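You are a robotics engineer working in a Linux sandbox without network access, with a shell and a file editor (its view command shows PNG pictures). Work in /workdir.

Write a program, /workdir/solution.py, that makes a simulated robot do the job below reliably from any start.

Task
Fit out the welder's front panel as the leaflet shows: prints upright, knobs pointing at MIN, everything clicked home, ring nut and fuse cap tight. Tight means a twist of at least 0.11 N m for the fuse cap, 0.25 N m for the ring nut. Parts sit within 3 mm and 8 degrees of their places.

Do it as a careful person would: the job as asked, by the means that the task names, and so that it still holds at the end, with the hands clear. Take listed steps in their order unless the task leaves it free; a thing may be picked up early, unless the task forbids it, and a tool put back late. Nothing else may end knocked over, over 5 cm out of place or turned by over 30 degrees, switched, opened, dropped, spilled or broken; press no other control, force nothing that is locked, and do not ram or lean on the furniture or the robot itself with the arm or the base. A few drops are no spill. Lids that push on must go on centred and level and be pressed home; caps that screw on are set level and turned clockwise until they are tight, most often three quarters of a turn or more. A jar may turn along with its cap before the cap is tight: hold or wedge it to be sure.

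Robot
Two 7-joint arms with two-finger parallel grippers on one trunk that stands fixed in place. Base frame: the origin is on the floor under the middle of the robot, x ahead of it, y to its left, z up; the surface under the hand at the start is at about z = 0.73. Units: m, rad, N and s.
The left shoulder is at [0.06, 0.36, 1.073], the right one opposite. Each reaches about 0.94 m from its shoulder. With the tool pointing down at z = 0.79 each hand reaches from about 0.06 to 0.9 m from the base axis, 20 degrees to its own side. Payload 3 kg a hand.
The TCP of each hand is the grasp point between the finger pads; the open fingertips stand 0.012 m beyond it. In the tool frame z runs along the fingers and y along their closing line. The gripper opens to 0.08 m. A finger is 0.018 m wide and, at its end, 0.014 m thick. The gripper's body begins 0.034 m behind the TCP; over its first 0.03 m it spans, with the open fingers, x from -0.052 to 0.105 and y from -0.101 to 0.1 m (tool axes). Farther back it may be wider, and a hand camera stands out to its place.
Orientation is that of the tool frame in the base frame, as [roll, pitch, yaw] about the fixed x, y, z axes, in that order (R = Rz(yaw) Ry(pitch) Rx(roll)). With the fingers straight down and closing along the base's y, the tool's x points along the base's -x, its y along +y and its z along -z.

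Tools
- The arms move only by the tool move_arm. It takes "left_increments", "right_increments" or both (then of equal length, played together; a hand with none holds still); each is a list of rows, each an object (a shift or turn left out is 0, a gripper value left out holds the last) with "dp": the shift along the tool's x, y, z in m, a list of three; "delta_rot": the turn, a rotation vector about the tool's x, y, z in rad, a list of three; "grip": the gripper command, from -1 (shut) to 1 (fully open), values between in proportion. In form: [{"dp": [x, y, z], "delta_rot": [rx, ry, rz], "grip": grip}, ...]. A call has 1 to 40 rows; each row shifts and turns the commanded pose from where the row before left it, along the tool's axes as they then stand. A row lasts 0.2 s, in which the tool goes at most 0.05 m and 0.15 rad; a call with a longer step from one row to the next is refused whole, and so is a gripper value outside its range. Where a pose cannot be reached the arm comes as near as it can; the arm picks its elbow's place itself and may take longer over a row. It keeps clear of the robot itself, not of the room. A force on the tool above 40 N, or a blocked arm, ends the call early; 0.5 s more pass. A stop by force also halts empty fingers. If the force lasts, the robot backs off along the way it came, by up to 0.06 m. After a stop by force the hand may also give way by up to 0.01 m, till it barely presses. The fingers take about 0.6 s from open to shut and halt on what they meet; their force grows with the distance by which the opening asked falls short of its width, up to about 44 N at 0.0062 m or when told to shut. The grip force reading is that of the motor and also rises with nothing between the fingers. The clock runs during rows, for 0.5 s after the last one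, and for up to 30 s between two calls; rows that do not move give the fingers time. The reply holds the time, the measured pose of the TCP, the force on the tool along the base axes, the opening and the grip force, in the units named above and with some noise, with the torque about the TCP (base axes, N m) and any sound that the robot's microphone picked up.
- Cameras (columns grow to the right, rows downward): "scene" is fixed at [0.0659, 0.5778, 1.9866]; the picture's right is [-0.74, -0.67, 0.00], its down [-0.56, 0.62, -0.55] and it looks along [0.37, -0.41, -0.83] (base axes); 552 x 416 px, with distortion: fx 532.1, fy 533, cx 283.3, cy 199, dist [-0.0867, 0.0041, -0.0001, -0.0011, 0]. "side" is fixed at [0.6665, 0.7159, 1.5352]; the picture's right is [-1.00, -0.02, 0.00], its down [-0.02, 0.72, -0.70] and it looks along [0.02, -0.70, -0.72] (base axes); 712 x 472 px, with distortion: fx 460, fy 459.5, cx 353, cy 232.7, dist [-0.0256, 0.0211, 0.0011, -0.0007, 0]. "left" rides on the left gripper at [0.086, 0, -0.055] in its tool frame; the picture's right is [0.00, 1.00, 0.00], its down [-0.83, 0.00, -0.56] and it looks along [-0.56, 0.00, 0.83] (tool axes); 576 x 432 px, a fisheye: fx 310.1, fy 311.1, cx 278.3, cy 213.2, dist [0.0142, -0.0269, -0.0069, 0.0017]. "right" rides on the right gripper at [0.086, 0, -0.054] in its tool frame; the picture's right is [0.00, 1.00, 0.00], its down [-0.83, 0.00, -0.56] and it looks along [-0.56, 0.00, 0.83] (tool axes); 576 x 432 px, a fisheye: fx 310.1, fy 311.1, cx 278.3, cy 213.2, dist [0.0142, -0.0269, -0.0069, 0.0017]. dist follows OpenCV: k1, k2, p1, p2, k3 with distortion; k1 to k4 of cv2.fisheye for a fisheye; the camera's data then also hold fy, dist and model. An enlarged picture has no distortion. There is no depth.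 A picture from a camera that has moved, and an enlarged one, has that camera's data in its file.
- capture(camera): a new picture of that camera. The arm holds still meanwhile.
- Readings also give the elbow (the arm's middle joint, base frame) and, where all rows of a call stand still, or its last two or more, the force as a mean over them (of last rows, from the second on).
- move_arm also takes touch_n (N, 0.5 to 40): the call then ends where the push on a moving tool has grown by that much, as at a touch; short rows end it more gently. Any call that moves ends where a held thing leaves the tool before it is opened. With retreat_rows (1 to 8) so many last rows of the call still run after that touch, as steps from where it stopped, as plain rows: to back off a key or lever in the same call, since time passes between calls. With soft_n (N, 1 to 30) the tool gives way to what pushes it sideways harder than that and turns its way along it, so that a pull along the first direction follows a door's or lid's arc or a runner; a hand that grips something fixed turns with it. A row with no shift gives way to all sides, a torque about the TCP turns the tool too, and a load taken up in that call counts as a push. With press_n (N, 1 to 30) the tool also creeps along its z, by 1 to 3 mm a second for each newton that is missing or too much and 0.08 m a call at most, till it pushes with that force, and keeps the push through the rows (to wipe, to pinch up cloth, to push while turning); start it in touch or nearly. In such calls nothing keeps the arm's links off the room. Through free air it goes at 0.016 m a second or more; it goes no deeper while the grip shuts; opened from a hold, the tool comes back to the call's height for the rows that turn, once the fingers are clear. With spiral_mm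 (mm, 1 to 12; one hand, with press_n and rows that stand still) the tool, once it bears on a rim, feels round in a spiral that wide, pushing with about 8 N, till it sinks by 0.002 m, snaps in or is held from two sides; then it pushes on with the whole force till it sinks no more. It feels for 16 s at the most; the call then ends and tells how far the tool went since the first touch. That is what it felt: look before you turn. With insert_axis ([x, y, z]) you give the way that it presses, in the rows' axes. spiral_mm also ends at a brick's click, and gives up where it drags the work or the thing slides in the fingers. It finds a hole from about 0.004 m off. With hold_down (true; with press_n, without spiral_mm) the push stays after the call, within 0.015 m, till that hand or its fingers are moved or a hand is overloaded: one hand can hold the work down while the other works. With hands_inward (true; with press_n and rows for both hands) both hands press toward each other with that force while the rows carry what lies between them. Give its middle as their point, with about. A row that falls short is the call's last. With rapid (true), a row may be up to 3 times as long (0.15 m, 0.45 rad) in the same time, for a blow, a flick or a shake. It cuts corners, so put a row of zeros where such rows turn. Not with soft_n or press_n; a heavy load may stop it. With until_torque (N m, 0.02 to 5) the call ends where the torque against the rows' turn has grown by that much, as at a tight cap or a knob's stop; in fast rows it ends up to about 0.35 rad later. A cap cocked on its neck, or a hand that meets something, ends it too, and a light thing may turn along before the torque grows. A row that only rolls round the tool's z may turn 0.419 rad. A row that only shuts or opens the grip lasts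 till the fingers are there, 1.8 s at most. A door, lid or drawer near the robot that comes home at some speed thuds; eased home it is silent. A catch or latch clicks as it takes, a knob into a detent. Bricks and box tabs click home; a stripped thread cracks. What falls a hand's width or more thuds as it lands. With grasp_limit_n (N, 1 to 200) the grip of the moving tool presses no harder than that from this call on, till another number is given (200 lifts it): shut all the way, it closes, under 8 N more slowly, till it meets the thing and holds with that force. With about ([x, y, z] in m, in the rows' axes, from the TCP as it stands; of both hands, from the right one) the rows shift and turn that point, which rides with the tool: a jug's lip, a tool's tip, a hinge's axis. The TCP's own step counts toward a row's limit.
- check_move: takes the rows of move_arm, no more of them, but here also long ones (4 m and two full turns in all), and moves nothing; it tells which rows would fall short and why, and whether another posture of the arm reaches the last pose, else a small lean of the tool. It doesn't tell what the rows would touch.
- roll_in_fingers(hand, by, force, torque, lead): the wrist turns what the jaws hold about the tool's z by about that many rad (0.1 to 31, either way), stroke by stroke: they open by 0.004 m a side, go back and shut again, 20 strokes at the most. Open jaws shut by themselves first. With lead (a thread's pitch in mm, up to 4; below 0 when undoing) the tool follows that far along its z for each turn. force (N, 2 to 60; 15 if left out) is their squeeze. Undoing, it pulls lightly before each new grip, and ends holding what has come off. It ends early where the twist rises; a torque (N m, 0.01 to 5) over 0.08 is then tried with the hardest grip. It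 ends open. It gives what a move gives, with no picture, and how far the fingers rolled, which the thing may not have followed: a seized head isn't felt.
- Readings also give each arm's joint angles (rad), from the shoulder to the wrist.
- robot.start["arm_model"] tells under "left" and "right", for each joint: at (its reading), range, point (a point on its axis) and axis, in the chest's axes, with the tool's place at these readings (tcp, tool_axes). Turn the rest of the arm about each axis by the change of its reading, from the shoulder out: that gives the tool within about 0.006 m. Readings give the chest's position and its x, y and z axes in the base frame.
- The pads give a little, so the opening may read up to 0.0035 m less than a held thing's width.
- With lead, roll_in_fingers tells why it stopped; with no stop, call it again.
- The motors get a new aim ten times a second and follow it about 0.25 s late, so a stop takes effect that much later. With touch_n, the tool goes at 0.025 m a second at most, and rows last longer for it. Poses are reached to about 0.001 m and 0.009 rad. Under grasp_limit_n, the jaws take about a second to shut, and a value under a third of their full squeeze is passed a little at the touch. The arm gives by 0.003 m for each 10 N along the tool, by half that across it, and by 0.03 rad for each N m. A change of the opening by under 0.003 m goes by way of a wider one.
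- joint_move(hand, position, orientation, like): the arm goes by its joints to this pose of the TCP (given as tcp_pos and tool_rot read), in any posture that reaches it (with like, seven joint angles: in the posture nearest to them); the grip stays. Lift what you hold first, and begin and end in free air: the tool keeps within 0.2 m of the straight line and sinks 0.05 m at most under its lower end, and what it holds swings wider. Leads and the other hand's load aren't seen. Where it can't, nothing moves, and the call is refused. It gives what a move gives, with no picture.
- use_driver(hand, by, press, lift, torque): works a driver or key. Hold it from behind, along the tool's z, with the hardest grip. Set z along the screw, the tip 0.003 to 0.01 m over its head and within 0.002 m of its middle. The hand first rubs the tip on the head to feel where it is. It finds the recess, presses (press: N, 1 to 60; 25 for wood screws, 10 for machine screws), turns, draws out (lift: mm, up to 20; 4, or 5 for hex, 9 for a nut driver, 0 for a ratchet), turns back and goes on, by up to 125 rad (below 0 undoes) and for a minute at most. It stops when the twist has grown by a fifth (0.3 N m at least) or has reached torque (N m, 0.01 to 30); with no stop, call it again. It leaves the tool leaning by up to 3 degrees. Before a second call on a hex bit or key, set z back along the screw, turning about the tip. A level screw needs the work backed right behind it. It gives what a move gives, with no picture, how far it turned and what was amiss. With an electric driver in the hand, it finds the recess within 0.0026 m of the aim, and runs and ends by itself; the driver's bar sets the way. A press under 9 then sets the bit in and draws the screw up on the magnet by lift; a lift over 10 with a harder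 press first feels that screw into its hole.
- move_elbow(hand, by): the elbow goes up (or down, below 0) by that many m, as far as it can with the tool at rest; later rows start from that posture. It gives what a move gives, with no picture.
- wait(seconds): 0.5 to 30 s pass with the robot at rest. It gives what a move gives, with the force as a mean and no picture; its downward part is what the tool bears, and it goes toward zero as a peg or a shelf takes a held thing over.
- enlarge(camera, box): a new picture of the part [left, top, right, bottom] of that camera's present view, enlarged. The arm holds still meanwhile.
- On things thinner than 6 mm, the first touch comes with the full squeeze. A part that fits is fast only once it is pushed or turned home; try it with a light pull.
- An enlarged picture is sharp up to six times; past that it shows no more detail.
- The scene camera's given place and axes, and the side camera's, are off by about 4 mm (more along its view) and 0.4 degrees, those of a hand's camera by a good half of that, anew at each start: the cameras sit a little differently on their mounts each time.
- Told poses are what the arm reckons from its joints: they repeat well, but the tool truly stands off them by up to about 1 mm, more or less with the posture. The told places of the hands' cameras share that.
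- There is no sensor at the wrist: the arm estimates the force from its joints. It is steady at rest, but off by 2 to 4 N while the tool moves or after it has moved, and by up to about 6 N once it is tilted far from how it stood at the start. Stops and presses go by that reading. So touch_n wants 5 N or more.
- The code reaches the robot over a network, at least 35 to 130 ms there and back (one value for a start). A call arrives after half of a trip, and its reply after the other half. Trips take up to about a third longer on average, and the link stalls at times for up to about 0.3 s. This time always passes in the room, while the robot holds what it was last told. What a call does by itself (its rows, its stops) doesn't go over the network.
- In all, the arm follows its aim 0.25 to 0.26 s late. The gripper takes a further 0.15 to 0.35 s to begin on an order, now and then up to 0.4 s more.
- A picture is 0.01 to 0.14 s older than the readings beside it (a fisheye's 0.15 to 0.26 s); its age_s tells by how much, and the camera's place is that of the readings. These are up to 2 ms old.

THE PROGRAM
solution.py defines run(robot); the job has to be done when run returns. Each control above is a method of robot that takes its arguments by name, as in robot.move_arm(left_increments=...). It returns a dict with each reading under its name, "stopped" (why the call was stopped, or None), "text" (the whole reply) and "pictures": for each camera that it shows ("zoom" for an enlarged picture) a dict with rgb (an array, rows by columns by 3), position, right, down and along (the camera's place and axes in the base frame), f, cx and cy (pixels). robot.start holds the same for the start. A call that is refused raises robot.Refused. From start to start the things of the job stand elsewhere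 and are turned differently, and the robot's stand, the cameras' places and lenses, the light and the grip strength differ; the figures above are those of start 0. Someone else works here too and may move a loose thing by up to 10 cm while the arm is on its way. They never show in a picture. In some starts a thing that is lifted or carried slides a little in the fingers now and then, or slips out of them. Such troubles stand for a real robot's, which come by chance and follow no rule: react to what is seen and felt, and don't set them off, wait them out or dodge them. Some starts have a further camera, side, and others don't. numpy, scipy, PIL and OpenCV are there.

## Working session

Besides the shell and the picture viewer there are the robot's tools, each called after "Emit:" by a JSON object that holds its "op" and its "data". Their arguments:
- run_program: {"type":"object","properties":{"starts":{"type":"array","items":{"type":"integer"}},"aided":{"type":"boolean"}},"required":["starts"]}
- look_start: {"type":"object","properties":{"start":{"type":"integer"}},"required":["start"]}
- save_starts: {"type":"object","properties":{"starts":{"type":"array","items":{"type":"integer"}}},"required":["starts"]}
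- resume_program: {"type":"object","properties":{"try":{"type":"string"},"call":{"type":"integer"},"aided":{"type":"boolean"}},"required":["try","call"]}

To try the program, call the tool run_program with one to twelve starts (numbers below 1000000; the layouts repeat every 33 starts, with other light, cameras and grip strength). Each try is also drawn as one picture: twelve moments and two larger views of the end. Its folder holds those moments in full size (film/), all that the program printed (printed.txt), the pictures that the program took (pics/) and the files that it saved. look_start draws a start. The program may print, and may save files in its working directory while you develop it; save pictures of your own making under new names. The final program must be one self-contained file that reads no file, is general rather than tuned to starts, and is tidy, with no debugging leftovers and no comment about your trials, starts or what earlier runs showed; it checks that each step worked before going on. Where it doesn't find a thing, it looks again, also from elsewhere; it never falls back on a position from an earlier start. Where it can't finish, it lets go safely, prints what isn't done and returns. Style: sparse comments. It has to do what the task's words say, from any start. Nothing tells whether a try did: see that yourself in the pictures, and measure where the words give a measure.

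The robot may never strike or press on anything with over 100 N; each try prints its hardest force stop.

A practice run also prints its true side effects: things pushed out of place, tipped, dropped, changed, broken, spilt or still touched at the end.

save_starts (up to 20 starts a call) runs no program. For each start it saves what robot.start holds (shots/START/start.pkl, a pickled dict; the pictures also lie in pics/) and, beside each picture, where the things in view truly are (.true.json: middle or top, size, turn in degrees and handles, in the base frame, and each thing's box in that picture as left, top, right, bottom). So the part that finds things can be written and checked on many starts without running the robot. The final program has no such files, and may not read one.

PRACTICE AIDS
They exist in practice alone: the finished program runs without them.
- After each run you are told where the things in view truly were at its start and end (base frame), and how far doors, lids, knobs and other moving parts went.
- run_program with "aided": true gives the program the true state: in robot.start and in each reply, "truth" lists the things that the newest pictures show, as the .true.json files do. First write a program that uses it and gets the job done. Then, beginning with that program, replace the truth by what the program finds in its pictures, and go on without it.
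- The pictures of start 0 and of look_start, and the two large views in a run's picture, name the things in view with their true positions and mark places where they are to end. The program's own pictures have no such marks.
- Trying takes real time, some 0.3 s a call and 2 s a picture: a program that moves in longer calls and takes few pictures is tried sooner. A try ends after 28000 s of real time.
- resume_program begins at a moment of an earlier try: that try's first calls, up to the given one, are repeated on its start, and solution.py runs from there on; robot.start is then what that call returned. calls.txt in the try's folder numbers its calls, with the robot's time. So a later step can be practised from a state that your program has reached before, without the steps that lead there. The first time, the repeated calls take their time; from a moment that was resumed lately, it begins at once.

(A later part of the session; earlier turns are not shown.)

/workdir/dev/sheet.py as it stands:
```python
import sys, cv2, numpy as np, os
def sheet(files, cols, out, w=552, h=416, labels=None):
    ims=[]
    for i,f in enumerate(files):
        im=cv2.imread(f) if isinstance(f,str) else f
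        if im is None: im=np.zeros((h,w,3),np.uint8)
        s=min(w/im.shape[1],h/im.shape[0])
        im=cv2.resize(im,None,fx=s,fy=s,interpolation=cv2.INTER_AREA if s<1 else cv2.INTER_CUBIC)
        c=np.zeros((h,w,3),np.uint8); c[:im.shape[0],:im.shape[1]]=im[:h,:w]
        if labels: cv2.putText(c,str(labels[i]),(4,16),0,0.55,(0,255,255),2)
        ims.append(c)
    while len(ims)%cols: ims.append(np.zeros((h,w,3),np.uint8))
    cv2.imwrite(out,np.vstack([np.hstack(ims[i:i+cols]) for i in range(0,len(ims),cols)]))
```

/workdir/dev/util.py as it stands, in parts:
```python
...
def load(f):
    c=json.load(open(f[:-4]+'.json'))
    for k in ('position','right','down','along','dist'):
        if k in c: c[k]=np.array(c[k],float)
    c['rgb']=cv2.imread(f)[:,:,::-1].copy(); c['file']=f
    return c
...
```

View /workdir/view/a.png

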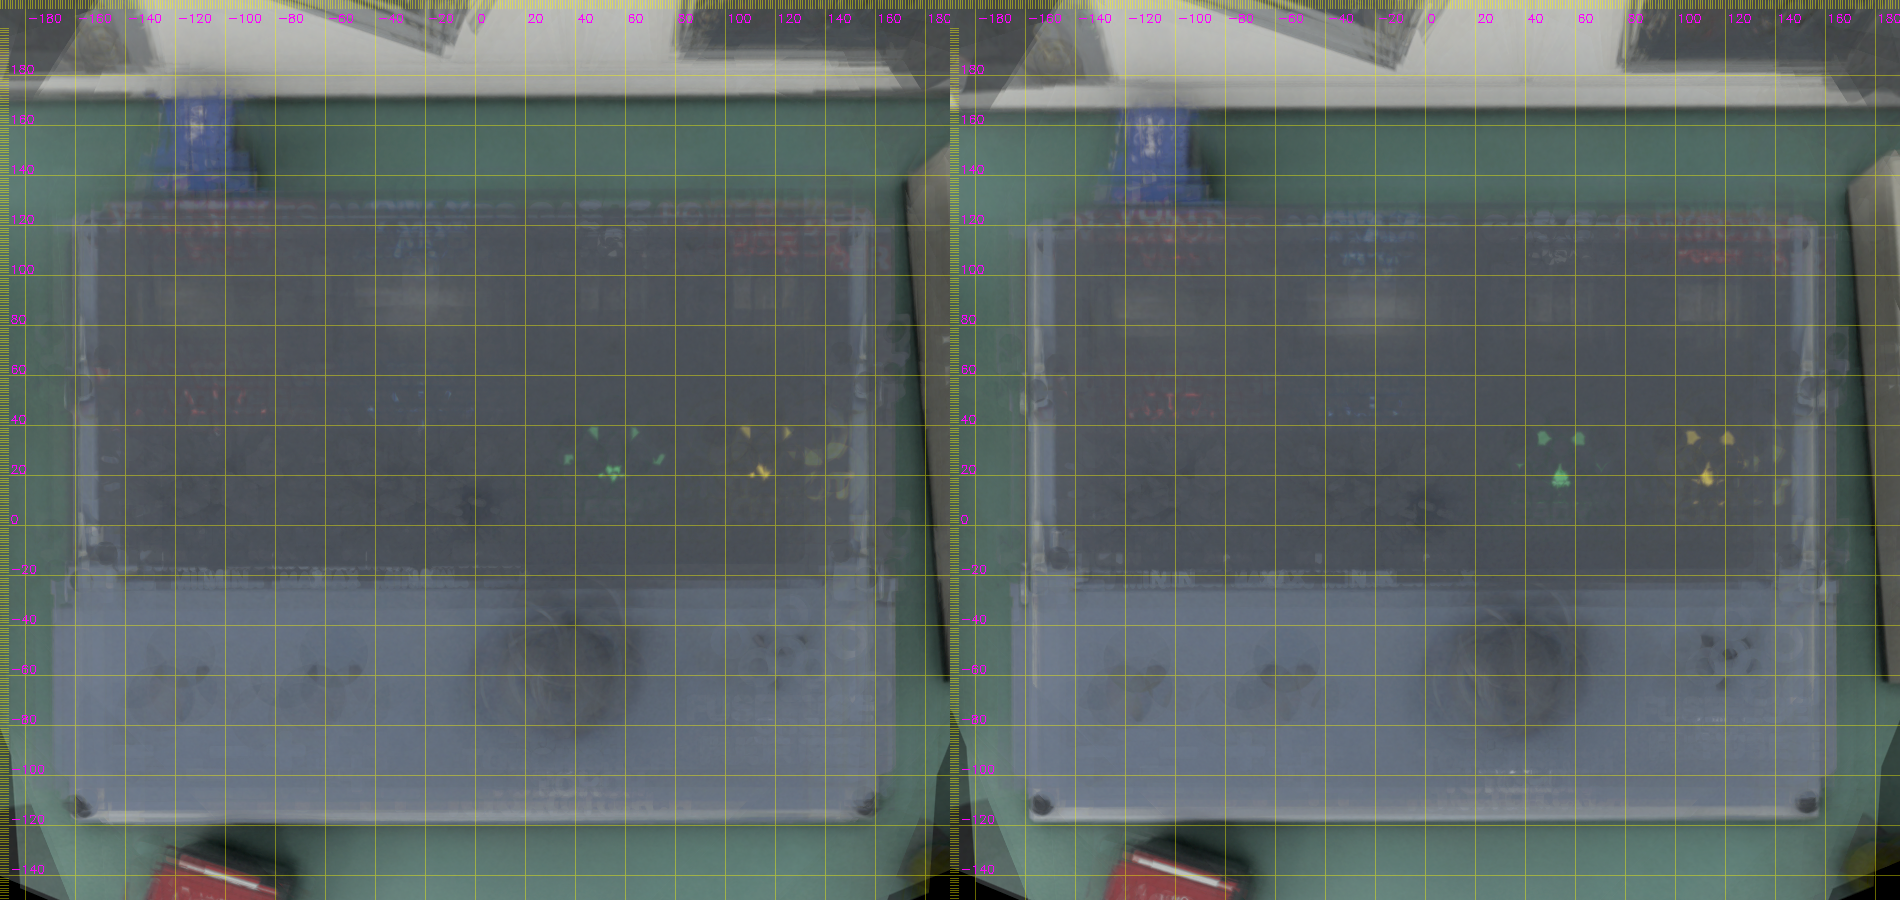

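```bash
cd /workdir; ls; ls dev runs; cat dev/base.py; cat dev/base2.py; cat dev/util.py
```

```text
dev
pics
runs
shots
solution.py
start0
view
dev:
ba.pkl
ba.py
base.py
base2.py
sheet.py
t1.py
t2.py
t3.py
tab.py
util.py

runs:
003_start2
004_start0
005_start0
006_start0
007_start0
008_start11
008_start17
008_start19
008_start21
008_start26
008_start4
008_start5
008_start6
009_start0
import math
import numpy as np, cv2
from scipy.spatial.transform import Rotation as Rot

def rz(a): return Rot.from_rotvec([0,0,a]).as_matrix()
def ry(a): return Rot.from_rotvec([0,a,0]).as_matrix()
def rx(a): return Rot.from_rotvec([a,0,0]).as_matrix()
DOWN=np.diag([-1.,1.,-1.])
class Arm:
    def __init__(s,robot):
        s.r=robot; s.last=robot.start
    def pose(s,h):
        return np.array(s.last[h+'_tcp_pos']), Rot.from_euler('xyz',s.last[h+'_tool_rot']).as_matrix()
    def rows(s,p0,R0,p1,R1,step=0.04,turn=0.13):
        w=Rot.from_matrix(R0.T@R1).as_rotvec()
        n=max(1,int(math.ceil(max(np.linalg.norm(p1-p0)/step,np.linalg.norm(w)/turn))))
        out=[];R=R0
        for i in range(n):
            out.append({'dp':(R.T@(p1-p0)/n).tolist(),'delta_rot':(w/n).tolist()})
            R=R@Rot.from_rotvec(w/n).as_matrix()
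        return out
    def send(s,h,rows,**k):
        s.last=s.r.move_arm(**{h+'_increments':rows},**k); return s.last
    def go(s,h,p,R=None,step=0.04,grip=None,**k):
        p0,R0=s.pose(h)
        R=R0 if R is None else R
        rows=s.rows(p0,R0,np.array(p,float),R,step)
        if grip is not None: rows[0]['grip']=grip
        for i in range(0,len(rows),40): r=s.send(h,rows[i:i+40],**k)
        p1,R1=s.pose(h)
        print('go',h,np.round(p,4),'err mm',np.round((p1-p)*1000,1),'rot',np.round(Rot.from_matrix(R1@R.T).as_rotvec(),4),r['stopped'],r[h+'_force'],round(r['clock'],1))
        return r
    def grip(s,h,g,**k):
        return s.send(h,[{'grip':g}],**k)
CAMP=np.array([0.086,0,-0.0545])
def look_pose(campos,R): return np.array(campos)-R@CAMP

def project(pic,P):
    d=np.atleast_2d(P)-pic['position']
    x,y,z=d@pic['right'],d@pic['down'],d@pic['along']
    if pic.get('model')=='fisheye':
        r=np.hypot(x,y); t=np.arctan2(r,z); k=pic['dist']
        s=t*(1+k[0]*t**2+k[1]*t**4+k[2]*t**6+k[3]*t**8)/np.maximum(r,1e-9)
        return np.stack([pic['cx']+pic['f']*x*s,pic['cy']+pic['fy']*y*s],-1)
    x,y=x/z,y/z
    if pic.get('model')=='radial':
        k=pic['dist']; r2=x*x+y*y; s=1+k[0]*r2+k[1]*r2**2+k[4]*r2**3
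        x,y=x*s+2*k[2]*x*y+k[3]*(r2+2*x*x),y*s+k[2]*(r2+2*y*y)+2*k[3]*x*y
    return np.stack([pic['cx']+pic['f']*x,pic['cy']+pic.get('fy',pic['f'])*y],-1)
CAMR=np.array([[0,1,0],[-0.8277,0,-0.5612],[-0.5612,0,0.8277]]).T
def handcam(a,h):
    p,R=a.pose(h); C=R@CAMR; c=dict(a.r.start['pictures'][h])
    c.update(position=p+R@CAMP,right=C[:,0],down=C[:,1],along=C[:,2]); return c
def zoom(a,h,P,rad):
    c=handcam(a,h); u=project(c,P)[0]
    d=np.linalg.norm(np.array(P)-c['position']); r=max(rad/d*c['f'],44)
    box=[int(max(0,u[0]-r)),int(max(0,u[1]-r)),int(min(576,u[0]+r)),int(min(432,u[1]+r))]
    rep=a.r.enlarge(camera=h,box=box); print('zoom',h,np.round(P,3),box,rep['text'][:12])
    return rep
def aim(target,dist,azim,elev):
    """tool pose whose camera looks at target from azimuth (0: camera on the robot's side), elev from the vertical"""
    R=rz(azim)@ry(0.596-elev)@DOWN
    al=(R@CAMR)[:,2]
    return look_pose(np.array(target)-dist*al,R),R
import math
import numpy as np, cv2
from scipy.spatial.transform import Rotation as Rot

def rz(a): return Rot.from_rotvec([0,0,a]).as_matrix()
def ry(a): return Rot.from_rotvec([0,a,0]).as_matrix()
def rx(a): return Rot.from_rotvec([a,0,0]).as_matrix()
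DOWN=np.diag([-1.,1.,-1.])
class Arm:
    def __init__(s,robot):
        s.r=robot; s.last=robot.start
    def pose(s,h):
        return np.array(s.last[h+'_tcp_pos']), Rot.from_euler('xyz',s.last[h+'_tool_rot']).as_matrix()
    def rows(s,p0,R0,p1,R1,step=0.04,turn=0.13):
        w=Rot.from_matrix(R0.T@R1).as_rotvec()
        n=max(1,int(math.ceil(max(np.linalg.norm(p1-p0)/step,np.linalg.norm(w)/turn))))
        out=[];R=R0
        for i in range(n):
            out.append({'dp':(R.T@(p1-p0)/n).tolist(),'delta_rot':(w/n).tolist()})
            R=R@Rot.from_rotvec(w/n).as_matrix()
        return out
    def send(s,h,rows,**k):
        s.last=s.r.move_arm(**{h+'_increments':rows},**k); return s.last
    def go(s,h,p,R=None,step=0.04,grip=None,**k):
        p0,R0=s.pose(h)
        R=R0 if R is None else R
        rows=s.rows(p0,R0,np.array(p,float),R,step)
        if grip is not None: rows[0]['grip']=grip
        for i in range(0,len(rows),40): r=s.send(h,rows[i:i+40],**k)
        p1,R1=s.pose(h)
        if r['stopped'] or np.linalg.norm(p1-p)>0.004: print('go',h,np.round(p,4),np.round((p1-p)*1000,1),r['stopped'])
        return r
    def grip(s,h,g,**k):
        return s.send(h,[{'grip':g}],**k)
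CAMP=np.array([0.086,0,-0.0545])
def look_pose(campos,R): return np.array(campos)-R@CAMP

def project(pic,P):
    d=np.atleast_2d(P)-pic['position']
    x,y,z=d@pic['right'],d@pic['down'],d@pic['along']
    if pic.get('model')=='fisheye':
        r=np.hypot(x,y); t=np.arctan2(r,z); k=pic['dist']
        s=t*(1+k[0]*t**2+k[1]*t**4+k[2]*t**6+k[3]*t**8)/np.maximum(r,1e-9)
        return np.stack([pic['cx']+pic['f']*x*s,pic['cy']+pic['fy']*y*s],-1)
    x,y=x/z,y/z
    if pic.get('model')=='radial':
        k=pic['dist']; r2=x*x+y*y; s=1+k[0]*r2+k[1]*r2**2+k[4]*r2**3
        x,y=x*s+2*k[2]*x*y+k[3]*(r2+2*x*x),y*s+k[2]*(r2+2*y*y)+2*k[3]*x*y
    return np.stack([pic['cx']+pic['f']*x,pic['cy']+pic.get('fy',pic['f'])*y],-1)
CAMR=np.array([[0,1,0],[-0.8277,0,-0.5612],[-0.5612,0,0.8277]]).T
def handcam(a,h):
    p,R=a.pose(h); C=R@CAMR; c=dict(a.r.start['pictures'][h])
    c.update(position=p+R@CAMP,right=C[:,0],down=C[:,1],along=C[:,2]); return c
def zoom(a,h,P,rad):
    c=handcam(a,h); u=project(c,P)[0]
    d=np.linalg.norm(np.array(P)-c['position']); r=max(rad/d*c['f'],44)
    box=[int(max(0,u[0]-r)),int(max(0,u[1]-r)),int(min(576,u[0]+r)),int(min(432,u[1]+r))]
    rep=a.r.enlarge(camera=h,box=box)
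    return rep
def aim(target,dist,azim,elev):
    """tool pose whose camera looks at target from azimuth (0: camera on the robot's side), elev from the vertical"""
    R=rz(azim)@ry(0.596-elev)@DOWN
    al=(R@CAMR)[:,2]
    return look_pose(np.array(target)-dist*al,R),R
STD=('clock','left_','right_','chest','left joints','right joints')
def say(tag,r,h):
    extra=[l for l in r['text'].split('\n') if not l.startswith(STD)]
    print(tag,'t',r['clock'],'p',np.round(np.array(r[h+'_tcp_pos'])*1000,1),'rot',r[h+'_tool_rot'],'F',r[h+'_force'],'M',r[h+'_moment'],'op',r[h+'_opening'],extra)
def settle(a,h,p,R,n=3):
    for i in range(n):
        q,Q=a.pose(h)
        if np.linalg.norm(q-p)<0.0003: break
        a.go(h,p,R)
def G(w): return w/0.04-1
import json,glob,sys
sys.path.insert(0,'/workdir/dev')
from base import *
from sheet import sheet
def load(f):
    c=json.load(open(f[:-4]+'.json'))
    for k in ('position','right','down','along','dist'):
        if k in c: c[k]=np.array(c[k],float)
    c['rgb']=cv2.imread(f)[:,:,::-1].copy(); c['file']=f
    return c
def pics(run,skip=True):
    fs=sorted(glob.glob(f'/workdir/runs/{run}*/pics/*.png'),key=lambda f:int(f.split('/')[-1].split('_')[0]))
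    return [load(f) for f in fs if not(skip and f.split('/')[-1].startswith('000'))]
def ortho(pic,O,U,V,nu,nv):
    uu,vv=np.meshgrid(np.arange(nu),np.arange(nv))
    P=np.array(O)+uu.reshape(-1,1)*np.array(U)+vv.reshape(-1,1)*np.array(V)
    m=project(pic,P).reshape(nv,nu,2).astype(np.float32)
    return cv2.remap(pic['rgb'],m[...,0],m[...,1],cv2.INTER_CUBIC)
def save(f,im): cv2.imwrite('/workdir/view/'+f,np.ascontiguousarray(im[...,::-1]) if im.ndim==3 else im)
HE0={'right':np.array([1.65,-3.15,-0.39,-1.61,1.36,-2.65])/1000,'left':np.array([1.12,-0.52,-5.34,-2.14,-1.06,0.71])/1000}
def fix(p,h):
    he=HE0[h]
    C=np.stack([p['right'],p['down'],p['along']],1); u,_,vt=np.linalg.svd(C); C=u@vt
    q=dict(p); pos=p['position']+C@he[:3]; C=C@Rot.from_rotvec(he[3:]).as_matrix()
    q.update(position=pos,right=C[:,0],down=C[:,1],along=C[:,2],cx=p['cx']-0.25,cy=p['cy']-0.36); return q
def grid(im,x0,y0,res,step=5,sy=-1,sx=1):
    im=im.copy(); h,w=im.shape[:2]; ov=im.copy()
    for k in range(-200,200):
        u=int(round((k-x0)/res*sx)); v=int(round((k-y0)/res*sy))
        if 0<=u<w:
            if k%step==0: cv2.line(ov,(u,0),(u,h),(255,255,0),1); cv2.putText(im,str(k),(u+2,22),0,0.4,(255,0,255),1);cv2.putText(ov,str(k),(u+2,22),0,0.4,(255,0,255),1)
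            else: cv2.line(ov,(u,0),(u,8),(255,255,0),1)
        if 0<=v<h:
            if k%step==0: cv2.line(ov,(0,v),(w,v),(255,255,0),1); cv2.putText(im,str(k),(10,v-2),0,0.4,(255,0,255),1);cv2.putText(ov,str(k),(10,v-2),0,0.4,(255,0,255),1)
            else: cv2.line(ov,(0,v),(8,v),(255,255,0),1)
    return cv2.addWeighted(im,0.6,ov,0.4,0)
def gam(im,g=0.55): return (255*(im/255.)**g).astype(np.uint8)
```

```bash
cd /workdir; cat solution.py; cat dev/tab.py; cat dev/ba.py; cat dev/sheet.py
```

```text
import math
import numpy as np, cv2
from scipy.spatial.transform import Rotation as Rot

def rz(a): return Rot.from_rotvec([0,0,a]).as_matrix()
def ry(a): return Rot.from_rotvec([0,a,0]).as_matrix()
def rx(a): return Rot.from_rotvec([a,0,0]).as_matrix()
DOWN=np.diag([-1.,1.,-1.])
class Arm:
    def __init__(s,robot):
        s.r=robot; s.last=robot.start
    def pose(s,h):
        return np.array(s.last[h+'_tcp_pos']), Rot.from_euler('xyz',s.last[h+'_tool_rot']).as_matrix()
    def rows(s,p0,R0,p1,R1,step=0.04,turn=0.13):
        w=Rot.from_matrix(R0.T@R1).as_rotvec()
        n=max(1,int(math.ceil(max(np.linalg.norm(p1-p0)/step,np.linalg.norm(w)/turn))))
        out=[];R=R0
        for i in range(n):
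            out.append({'dp':(R.T@(p1-p0)/n).tolist(),'delta_rot':(w/n).tolist()})
            R=R@Rot.from_rotvec(w/n).as_matrix()
        return out
    def send(s,h,rows,**k):
        s.last=s.r.move_arm(**{h+'_increments':rows},**k); return s.last
    def go(s,h,p,R=None,step=0.04,grip=None,**k):
        p0,R0=s.pose(h)
        R=R0 if R is None else R
        rows=s.rows(p0,R0,np.array(p,float),R,step)
        if grip is not None: rows[0]['grip']=grip
        for i in range(0,len(rows),40): r=s.send(h,rows[i:i+40],**k)
        p1,R1=s.pose(h)
        if r['stopped'] or np.linalg.norm(p1-p)>0.004: print('go',h,np.round(p,4),np.round((p1-p)*1000,1),r['stopped'])
        return r
    def grip(s,h,g,**k):
        return s.send(h,[{'grip':g}],**k)
CAMP=np.array([0.086,0,-0.0545])
def look_pose(campos,R): return np.array(campos)-R@CAMP

def project(pic,P):
    d=np.atleast_2d(P)-pic['position']
    x,y,z=d@pic['right'],d@pic['down'],d@pic['along']
    if pic.get('model')=='fisheye':
        r=np.hypot(x,y); t=np.arctan2(r,z); k=pic['dist']
        s=t*(1+k[0]*t**2+k[1]*t**4+k[2]*t**6+k[3]*t**8)/np.maximum(r,1e-9)
        return np.stack([pic['cx']+pic['f']*x*s,pic['cy']+pic['fy']*y*s],-1)
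    x,y=x/z,y/z
    if pic.get('model')=='radial':
        k=pic['dist']; r2=x*x+y*y; s=1+k[0]*r2+k[1]*r2**2+k[4]*r2**3
        x,y=x*s+2*k[2]*x*y+k[3]*(r2+2*x*x),y*s+k[2]*(r2+2*y*y)+2*k[3]*x*y
    return np.stack([pic['cx']+pic['f']*x,pic['cy']+pic.get('fy',pic['f'])*y],-1)
CAMR=np.array([[0,1,0],[-0.8277,0,-0.5612],[-0.5612,0,0.8277]]).T
def handcam(a,h):
    p,R=a.pose(h); C=R@CAMR; c=dict(a.r.start['pictures'][h])
    c.update(position=p+R@CAMP,right=C[:,0],down=C[:,1],along=C[:,2]); return c
def zoom(a,h,P,rad):
    c=handcam(a,h); u=project(c,P)[0]
    d=np.linalg.norm(np.array(P)-c['position']); r=max(rad/d*c['f'],44)
    box=[int(max(0,u[0]-r)),int(max(0,u[1]-r)),int(min(576,u[0]+r)),int(min(432,u[1]+r))]
    rep=a.r.enlarge(camera=h,box=box)
    return rep
def aim(target,dist,azim,elev):
    """tool pose whose camera looks at target from azimuth (0: camera on the robot's side), elev from the vertical"""
    R=rz(azim)@ry(0.596-elev)@DOWN
    al=(R@CAMR)[:,2]
    return look_pose(np.array(target)-dist*al,R),R
STD=('clock','left_','right_','chest','left joints','right joints')
def say(tag,r,h):
    extra=[l for l in r['text'].split('\n') if not l.startswith(STD)]
    print(tag,'t',r['clock'],'p',np.round(np.array(r[h+'_tcp_pos'])*1000,1),'rot',r[h+'_tool_rot'],'F',r[h+'_force'],'M',r[h+'_moment'],'op',r[h+'_opening'],extra)
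def settle(a,h,p,R,n=3):
    for i in range(n):
        q,Q=a.pose(h)
        if np.linalg.norm(q-p)<0.0003: break
        a.go(h,p,R)
def G(w): return w/0.04-1
def run(robot):
    a=Arm(robot)
    T={t['name']:t for t in robot.start['truth']}
    C=np.array([0.6598,-0.0696,0.771])
    def hole(u,v): return C+np.array([v,-u,0])/1000
    a.go('left',[0.45,0.35,1.0],DOWN)
    jobs=[('right','ready lens',(48,16),17.5,0,0.017),('right','insulating bush',(32,-60),15,12,0.039),('right','torch connector',(32,-60),24,22,0.026),
          ('right','ring nut',(32,-60),8,40,0.052),('right','panel fuse',(104,-56),24,14,0.006),('right','fuse cap',(104,-56),10,28,0.023),
          ('left','plus terminal',(-48,-66),18,0,0.032),('left','voltage knob',(-88,4),6,18,0.024)]
    for h,n,uv,tip,clear,w in jobs:
        if n=='plus terminal': a.go('right',[0.45,-0.35,1.0],DOWN)
        t=T[n]; c=np.array(t['centre']); foot=t['foot_top_z'][0]; d=(tip+12)/1000
        a.go(h,[c[0],c[1],0.88],DOWN,grip=min(1,G(w+0.016)))
        g=np.array([c[0],c[1],foot+d]); a.go(h,g+[0,0,0.02],DOWN); a.go(h,g,DOWN,step=0.01); settle(a,h,g,DOWN)
        r=a.grip(h,-1); say('grip '+n,r,h)
        a.go(h,[c[0],c[1],0.88],DOWN)
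        q=hole(*uv)+[0,0,d+clear/1000+0.004]
        a.go(h,[q[0],q[1],0.88],DOWN); a.go(h,q,DOWN,step=0.02); settle(a,h,q,DOWN); say(' hover',a.last,h)
        zoom(a,h,q-[0,0,0.025],0.035)
        r=a.send(h,[{}]*10,press_n=12 if n in('ring nut','fuse cap','panel fuse') else 25,spiral_mm=3); say(' spiral',r,h); print('  keys',[k for k in r if not k.startswith(STD)])
        zoom(a,h,np.array(r[h+'_tcp_pos'])-[0,0,0.02],0.035)
        if n in('ring nut','fuse cap'):
            for k in range(3):
                r=a.last=robot.roll_in_fingers(hand=h,by=12,force=30,torque=0.35 if n=='ring nut' else 0.16,lead=2); say(' roll',r,h)
                if 'twist' in r['text'] or 'tight' in r['text']: break
        else:
            r=a.send(h,[{'dp':[0,0,-0.001]}]*8+[{}]*2); say(' pull 8mm',r,h)
            r=a.send(h,[{'dp':[0,0,0.001]}]*4+[{}]*2); say(' back 4mm',r,h)
        a.grip(h,min(1,G(w+0.012))); p,R=a.pose(h); a.go(h,p+[0,0,0.05],DOWN); zoom(a,h,hole(*uv)+[0,0,0.01],0.035)
        a.go(h,[p[0],p[1],0.88],DOWN)
import json,glob,collections
T={}
for s in range(40):
    d={}
    for f in glob.glob(f'shots/{s}/pics/*.true.json'):
        for t in json.load(open(f))['things']: d[t['name']]=t
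    T[s]=d
names=sorted({n for d in T.values() for n in d})
if __name__=='__main__':
    print(names)
    for n in names:
        print('==',n, [T[s][n]['size'] for s in T if n in T[s]][0], set(k for s in T if n in T[s] for k in T[s][n]))
        print(' | '.join(f"{s}:{T[s][n]['centre'][0]:.3f},{T[s][n]['centre'][1]:.3f},{T[s][n]['centre'][2]:.3f} y{T[s][n]['yaw']:.0f}"+(f" T{T[s][n]['tilt']}" if T[s][n]['tilt'] else '') for s in range(35) if n in T[s]))
from util import *
from scipy.optimize import least_squares
import pickle
P=pics('006')[:16]
res=0.0004; O=np.array([0.78,0.09,0.774]); U=np.array([0,-res,0]); V=np.array([-res,0,0]); nu,nv=800,600
def feat(im):
    g=im.max(2).astype(np.float32); g=cv2.GaussianBlur(g,(0,0),1.0)
    t=cv2.morphologyEx(g,cv2.MORPH_TOPHAT,np.ones((15,15),np.uint8))
    return t
ims=[ortho(p,O,U,V,nu,nv) for p in P]
ref=feat(ims[9])
s=1.25
centres=[(148,67),(285,67),(413,66),(514,66),(148,172),(285,172),(112,279),(185,279),(248,279),(322,279),(413,210),(515,210),(413,245),(515,245),(125,423),(228,422),(384,429),(524,394)]
obs=[]
for i,im in enumerate(ims):
    f=feat(im)
    for j,(u,v) in enumerate(centres):
        u,v=int(u*s),int(v*s); w,h=(45,16) if j not in(10,11,6,7,8,9,14,15) else ((30,30) if j in (10,11) else (22,18))
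        T=ref[v-h:v+h+1,u-w:u+w+1]; m=22
        S=f[max(0,v-h-m):v+h+m+1,u-w-m:u+w+m+1]
        if v-h-m<0: continue
        r=cv2.matchTemplate(S,T,cv2.TM_CCOEFF_NORMED); _,mx,_,l=cv2.minMaxLoc(r)
        if mx<0.8 or min(l)<1 or max(l)>2*m-1: continue
        x,y=l; dx=(r[y,x-1]-r[y,x+1])/(2*(r[y,x-1]-2*r[y,x]+r[y,x+1])); dy=(r[y-1,x]-r[y+1,x])/(2*(r[y-1,x]-2*r[y,x]+r[y+1,x]))
        X=O+(u+x+dx-m)*U+(v+y+dy-m)*V
        obs.append((i,j,project(P[i],X)[0]))
print(len(obs))
X0=np.array([O+int(u*s)*U+int(v*s)*V for u,v in centres])
def camof(p,he,dv):
    C=np.stack([p['right'],p['down'],p['along']],1); u,_,vt=np.linalg.svd(C); C=u@vt
    q=dict(p); pos=p['position']+C@he[:3]+dv[:3]; C=Rot.from_rotvec(dv[3:]).as_matrix()@C@Rot.from_rotvec(he[3:]).as_matrix()
    q.update(position=pos,right=C[:,0],down=C[:,1],along=C[:,2]); return q
def unpack(x):
    he=x[:12].reshape(2,6); dv=x[12:108].reshape(16,6); xy=x[108:144].reshape(18,2); pl=x[144:147]
    X=np.c_[xy,pl[0]+pl[1]*(xy[:,0]-0.66)+pl[2]*(xy[:,1]+0.07)]
    return he,dv,X,x[147:149]
def f(x):
    he,dv,X,c=unpack(x); cams=[camof(p,he[i//8],dv[i]) for i,p in enumerate(P)]
    r=[(project(cams[i],X[j])[0]+c-u)/0.1 for i,j,u in obs]
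    return np.concatenate(r+[(dv/np.array([3e-4]*3+[1e-3]*3)).ravel(),c/0.5])
x=np.r_[np.zeros(108),X0[:,:2].ravel(),0.774,0,0,0,0]
S=least_squares(f,x,loss='soft_l1',x_scale='jac')
he,dv,X,c=unpack(S.x)
np.set_printoptions(precision=2,suppress=True,linewidth=150)
print('he mm/mrad',he*1000,'c',c); print(dv*1000); print(S.x[144:147]*1000); print('rms px',np.sqrt(np.mean(S.fun[:2*len(obs)]**2))*0.1)
print(X*1000)
cams=[camof(p,he[i//8],dv[i]) for i,p in enumerate(P)]
pickle.dump((cams,he,X,S.x[144:147]),open('ba.pkl','wb'))
z=S.x[144]
ims=[ortho(p,[0.78,0.09,z],[0,-0.0002,0],[-0.0002,0,0],1600,1200) for p in cams]
save('a.png',np.median(ims,0).astype(np.uint8))
import sys, cv2, numpy as np, os
def sheet(files, cols, out, w=552, h=416, labels=None):
    ims=[]
    for i,f in enumerate(files):
        im=cv2.imread(f) if isinstance(f,str) else f
        if im is None: im=np.zeros((h,w,3),np.uint8)
        s=min(w/im.shape[1],h/im.shape[0])
        im=cv2.resize(im,None,fx=s,fy=s,interpolation=cv2.INTER_AREA if s<1 else cv2.INTER_CUBIC)
        c=np.zeros((h,w,3),np.uint8); c[:im.shape[0],:im.shape[1]]=im[:h,:w]
        if labels: cv2.putText(c,str(labels[i]),(4,16),0,0.55,(0,255,255),2)
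        ims.append(c)
    while len(ims)%cols: ims.append(np.zeros((h,w,3),np.uint8))
    cv2.imwrite(out,np.vstack([np.hstack(ims[i:i+cols]) for i in range(0,len(ims),cols)]))
```

View /workdir/start0/pics/000_side.png

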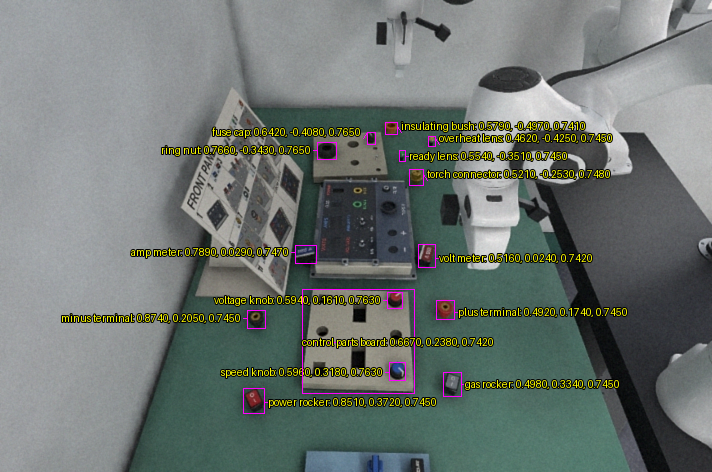

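```bash
cd /workdir; ls view; ls runs/005_start0/pics | head -50; python3 -c "
import json
d=json.load(open('shots/0/pics/000_side.true.json'))
for t in d['things']: print(t)
" | cut -c1-330; nproc; free -g
```

```text
a.png
b.png
scene0.png
scene1.png
scene2.png
000_left.json
000_left.png
000_right.json
000_right.png
000_scene.json
000_scene.png
000_side.json
000_side.png
003_right.json
003_right.png
004_zoom.json
004_zoom.png
005_zoom.json
005_zoom.png
006_zoom.json
006_zoom.png
007_zoom.json
007_zoom.png
008_zoom.json
008_zoom.png
011_right.json
011_right.png
012_zoom.json
012_zoom.png
013_zoom.json
013_zoom.png
014_zoom.json
014_zoom.png
015_zoom.json
015_zoom.png
016_zoom.json
016_zoom.png
{'name': 'insulating bush', 'centre': [0.579, -0.497, 0.741], 'size': [0.039, 0.039, 0.022], 'yaw': 100.0, 'tilt': 0, 'foot_top_z': [0.73, 0.752], 'box': [385, 122, 397, 134]}
{'name': 'torch connector', 'centre': [0.521, -0.253, 0.748], 'size': [0.036, 0.036, 0.036], 'yaw': 121.0, 'tilt': 0, 'foot_top_z': [0.73, 0.766], 'box': [409, 169, 423, 185]}
{'name': 'panel fuse', 'centre': [0.625, -0.324, 0.75], 'size': [0.006, 0.006, 0.032], 'yaw': -85.0, 'tilt': 0, 'foot_top_z': [0.734, 0.766]}
{'name': 'volt meter', 'centre': [0.516, 0.024, 0.742], 'size': [0.049, 0.03, 0.024], 'yaw': 73.0, 'tilt': 0, 'foot_top_z': [0.73, 0.754], 'box': [418, 244, 435, 267]}
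{'name': 'amp meter', 'centre': [0.789, 0.029, 0.747], 'size': [0.049, 0.03, 0.024], 'yaw': -177.0, 'tilt': 16, 'foot_top_z': [0.729, 0.766], 'box': [295, 245, 316, 263]}
{'name': 'gas rocker', 'centre': [0.498, 0.334, 0.745], 'size': [0.025, 0.032, 0.03], 'yaw': -20.0, 'tilt': 0, 'foot_top_z': [0.73, 0.759], 'box': [443, 372, 461, 396]}
{'name': 'power rocker', 'centre': [0.851, 0.372, 0.745], 'size': [0.025, 0.032, 0.03], 'yaw': 32.0, 'tilt': 0, 'foot_top_z': [0.73, 0.759], 'box': [243, 388, 264, 413]}
{'name': 'voltage knob', 'centre': [0.594, 0.161, 0.763], 'size': [0.029, 0.029, 0.019], 'yaw': -1.0, 'tilt': 0, 'foot_top_z': [0.754, 0.773], 'box': [387, 292, 402, 308]}
{'name': 'speed knob', 'centre': [0.596, 0.318, 0.763], 'size': [0.029, 0.029, 0.019], 'yaw': -91.0, 'tilt': 0, 'foot_top_z': [0.754, 0.773], 'box': [389, 362, 405, 380]}
{'name': 'ready lens', 'centre': [0.554, -0.351, 0.745], 'size': [0.017, 0.017, 0.03], 'yaw': -150.0, 'tilt': 0, 'foot_top_z': [0.73, 0.76], 'box': [399, 150, 405, 161]}
{'name': 'overheat lens', 'centre': [0.462, -0.425, 0.745], 'size': [0.017, 0.017, 0.03], 'yaw': -9.0, 'tilt': 0, 'foot_top_z': [0.73, 0.76], 'box': [428, 136, 435, 146]}
{'name': 'minus terminal', 'centre': [0.874, 0.205, 0.745], 'size': [0.032, 0.032, 0.03], 'yaw': 99.0, 'tilt': 0, 'foot_top_z': [0.73, 0.76], 'box': [247, 310, 265, 328]}
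{'name': 'plus terminal', 'centre': [0.492, 0.174, 0.745], 'size': [0.032, 0.032, 0.03], 'yaw': 43.0, 'tilt': 0, 'foot_top_z': [0.73, 0.76], 'box': [436, 300, 454, 319]}
{'name': 'ring nut', 'centre': [0.766, -0.343, 0.765], 'size': [0.052, 0.052, 0.022], 'yaw': -85.0, 'tilt': 0, 'foot_top_z': [0.754, 0.776], 'box': [317, 142, 336, 159]}
{'name': 'fuse cap', 'centre': [0.642, -0.408, 0.765], 'size': [0.023, 0.023, 0.023], 'yaw': -69.0, 'tilt': 0, 'foot_top_z': [0.754, 0.777], 'box': [367, 132, 375, 144]}
{'name': 'control parts board', 'centre': [0.667, 0.238, 0.742], 'size': [0.21, 0.2, 0.024], 'yaw': -91.0, 'tilt': 0, 'foot_top_z': [0.73, 0.754], 'box': [302, 289, 414, 393]}
2
               total        used        free      shared  buff/cache   available
Mem:               3           0           3           0           0           3
Swap:              0           0           0
```

```bash
cd /workdir; python3 -c "
import sys; sys.path.insert(0,'dev')
from sheet import sheet
import glob
fs=sorted(glob.glob('runs/005_start0/pics/00[4-8]_zoom.png'))
sheet(fs[1:],2,'view/a.png',760,640)
"
```

```text
(no output)
```

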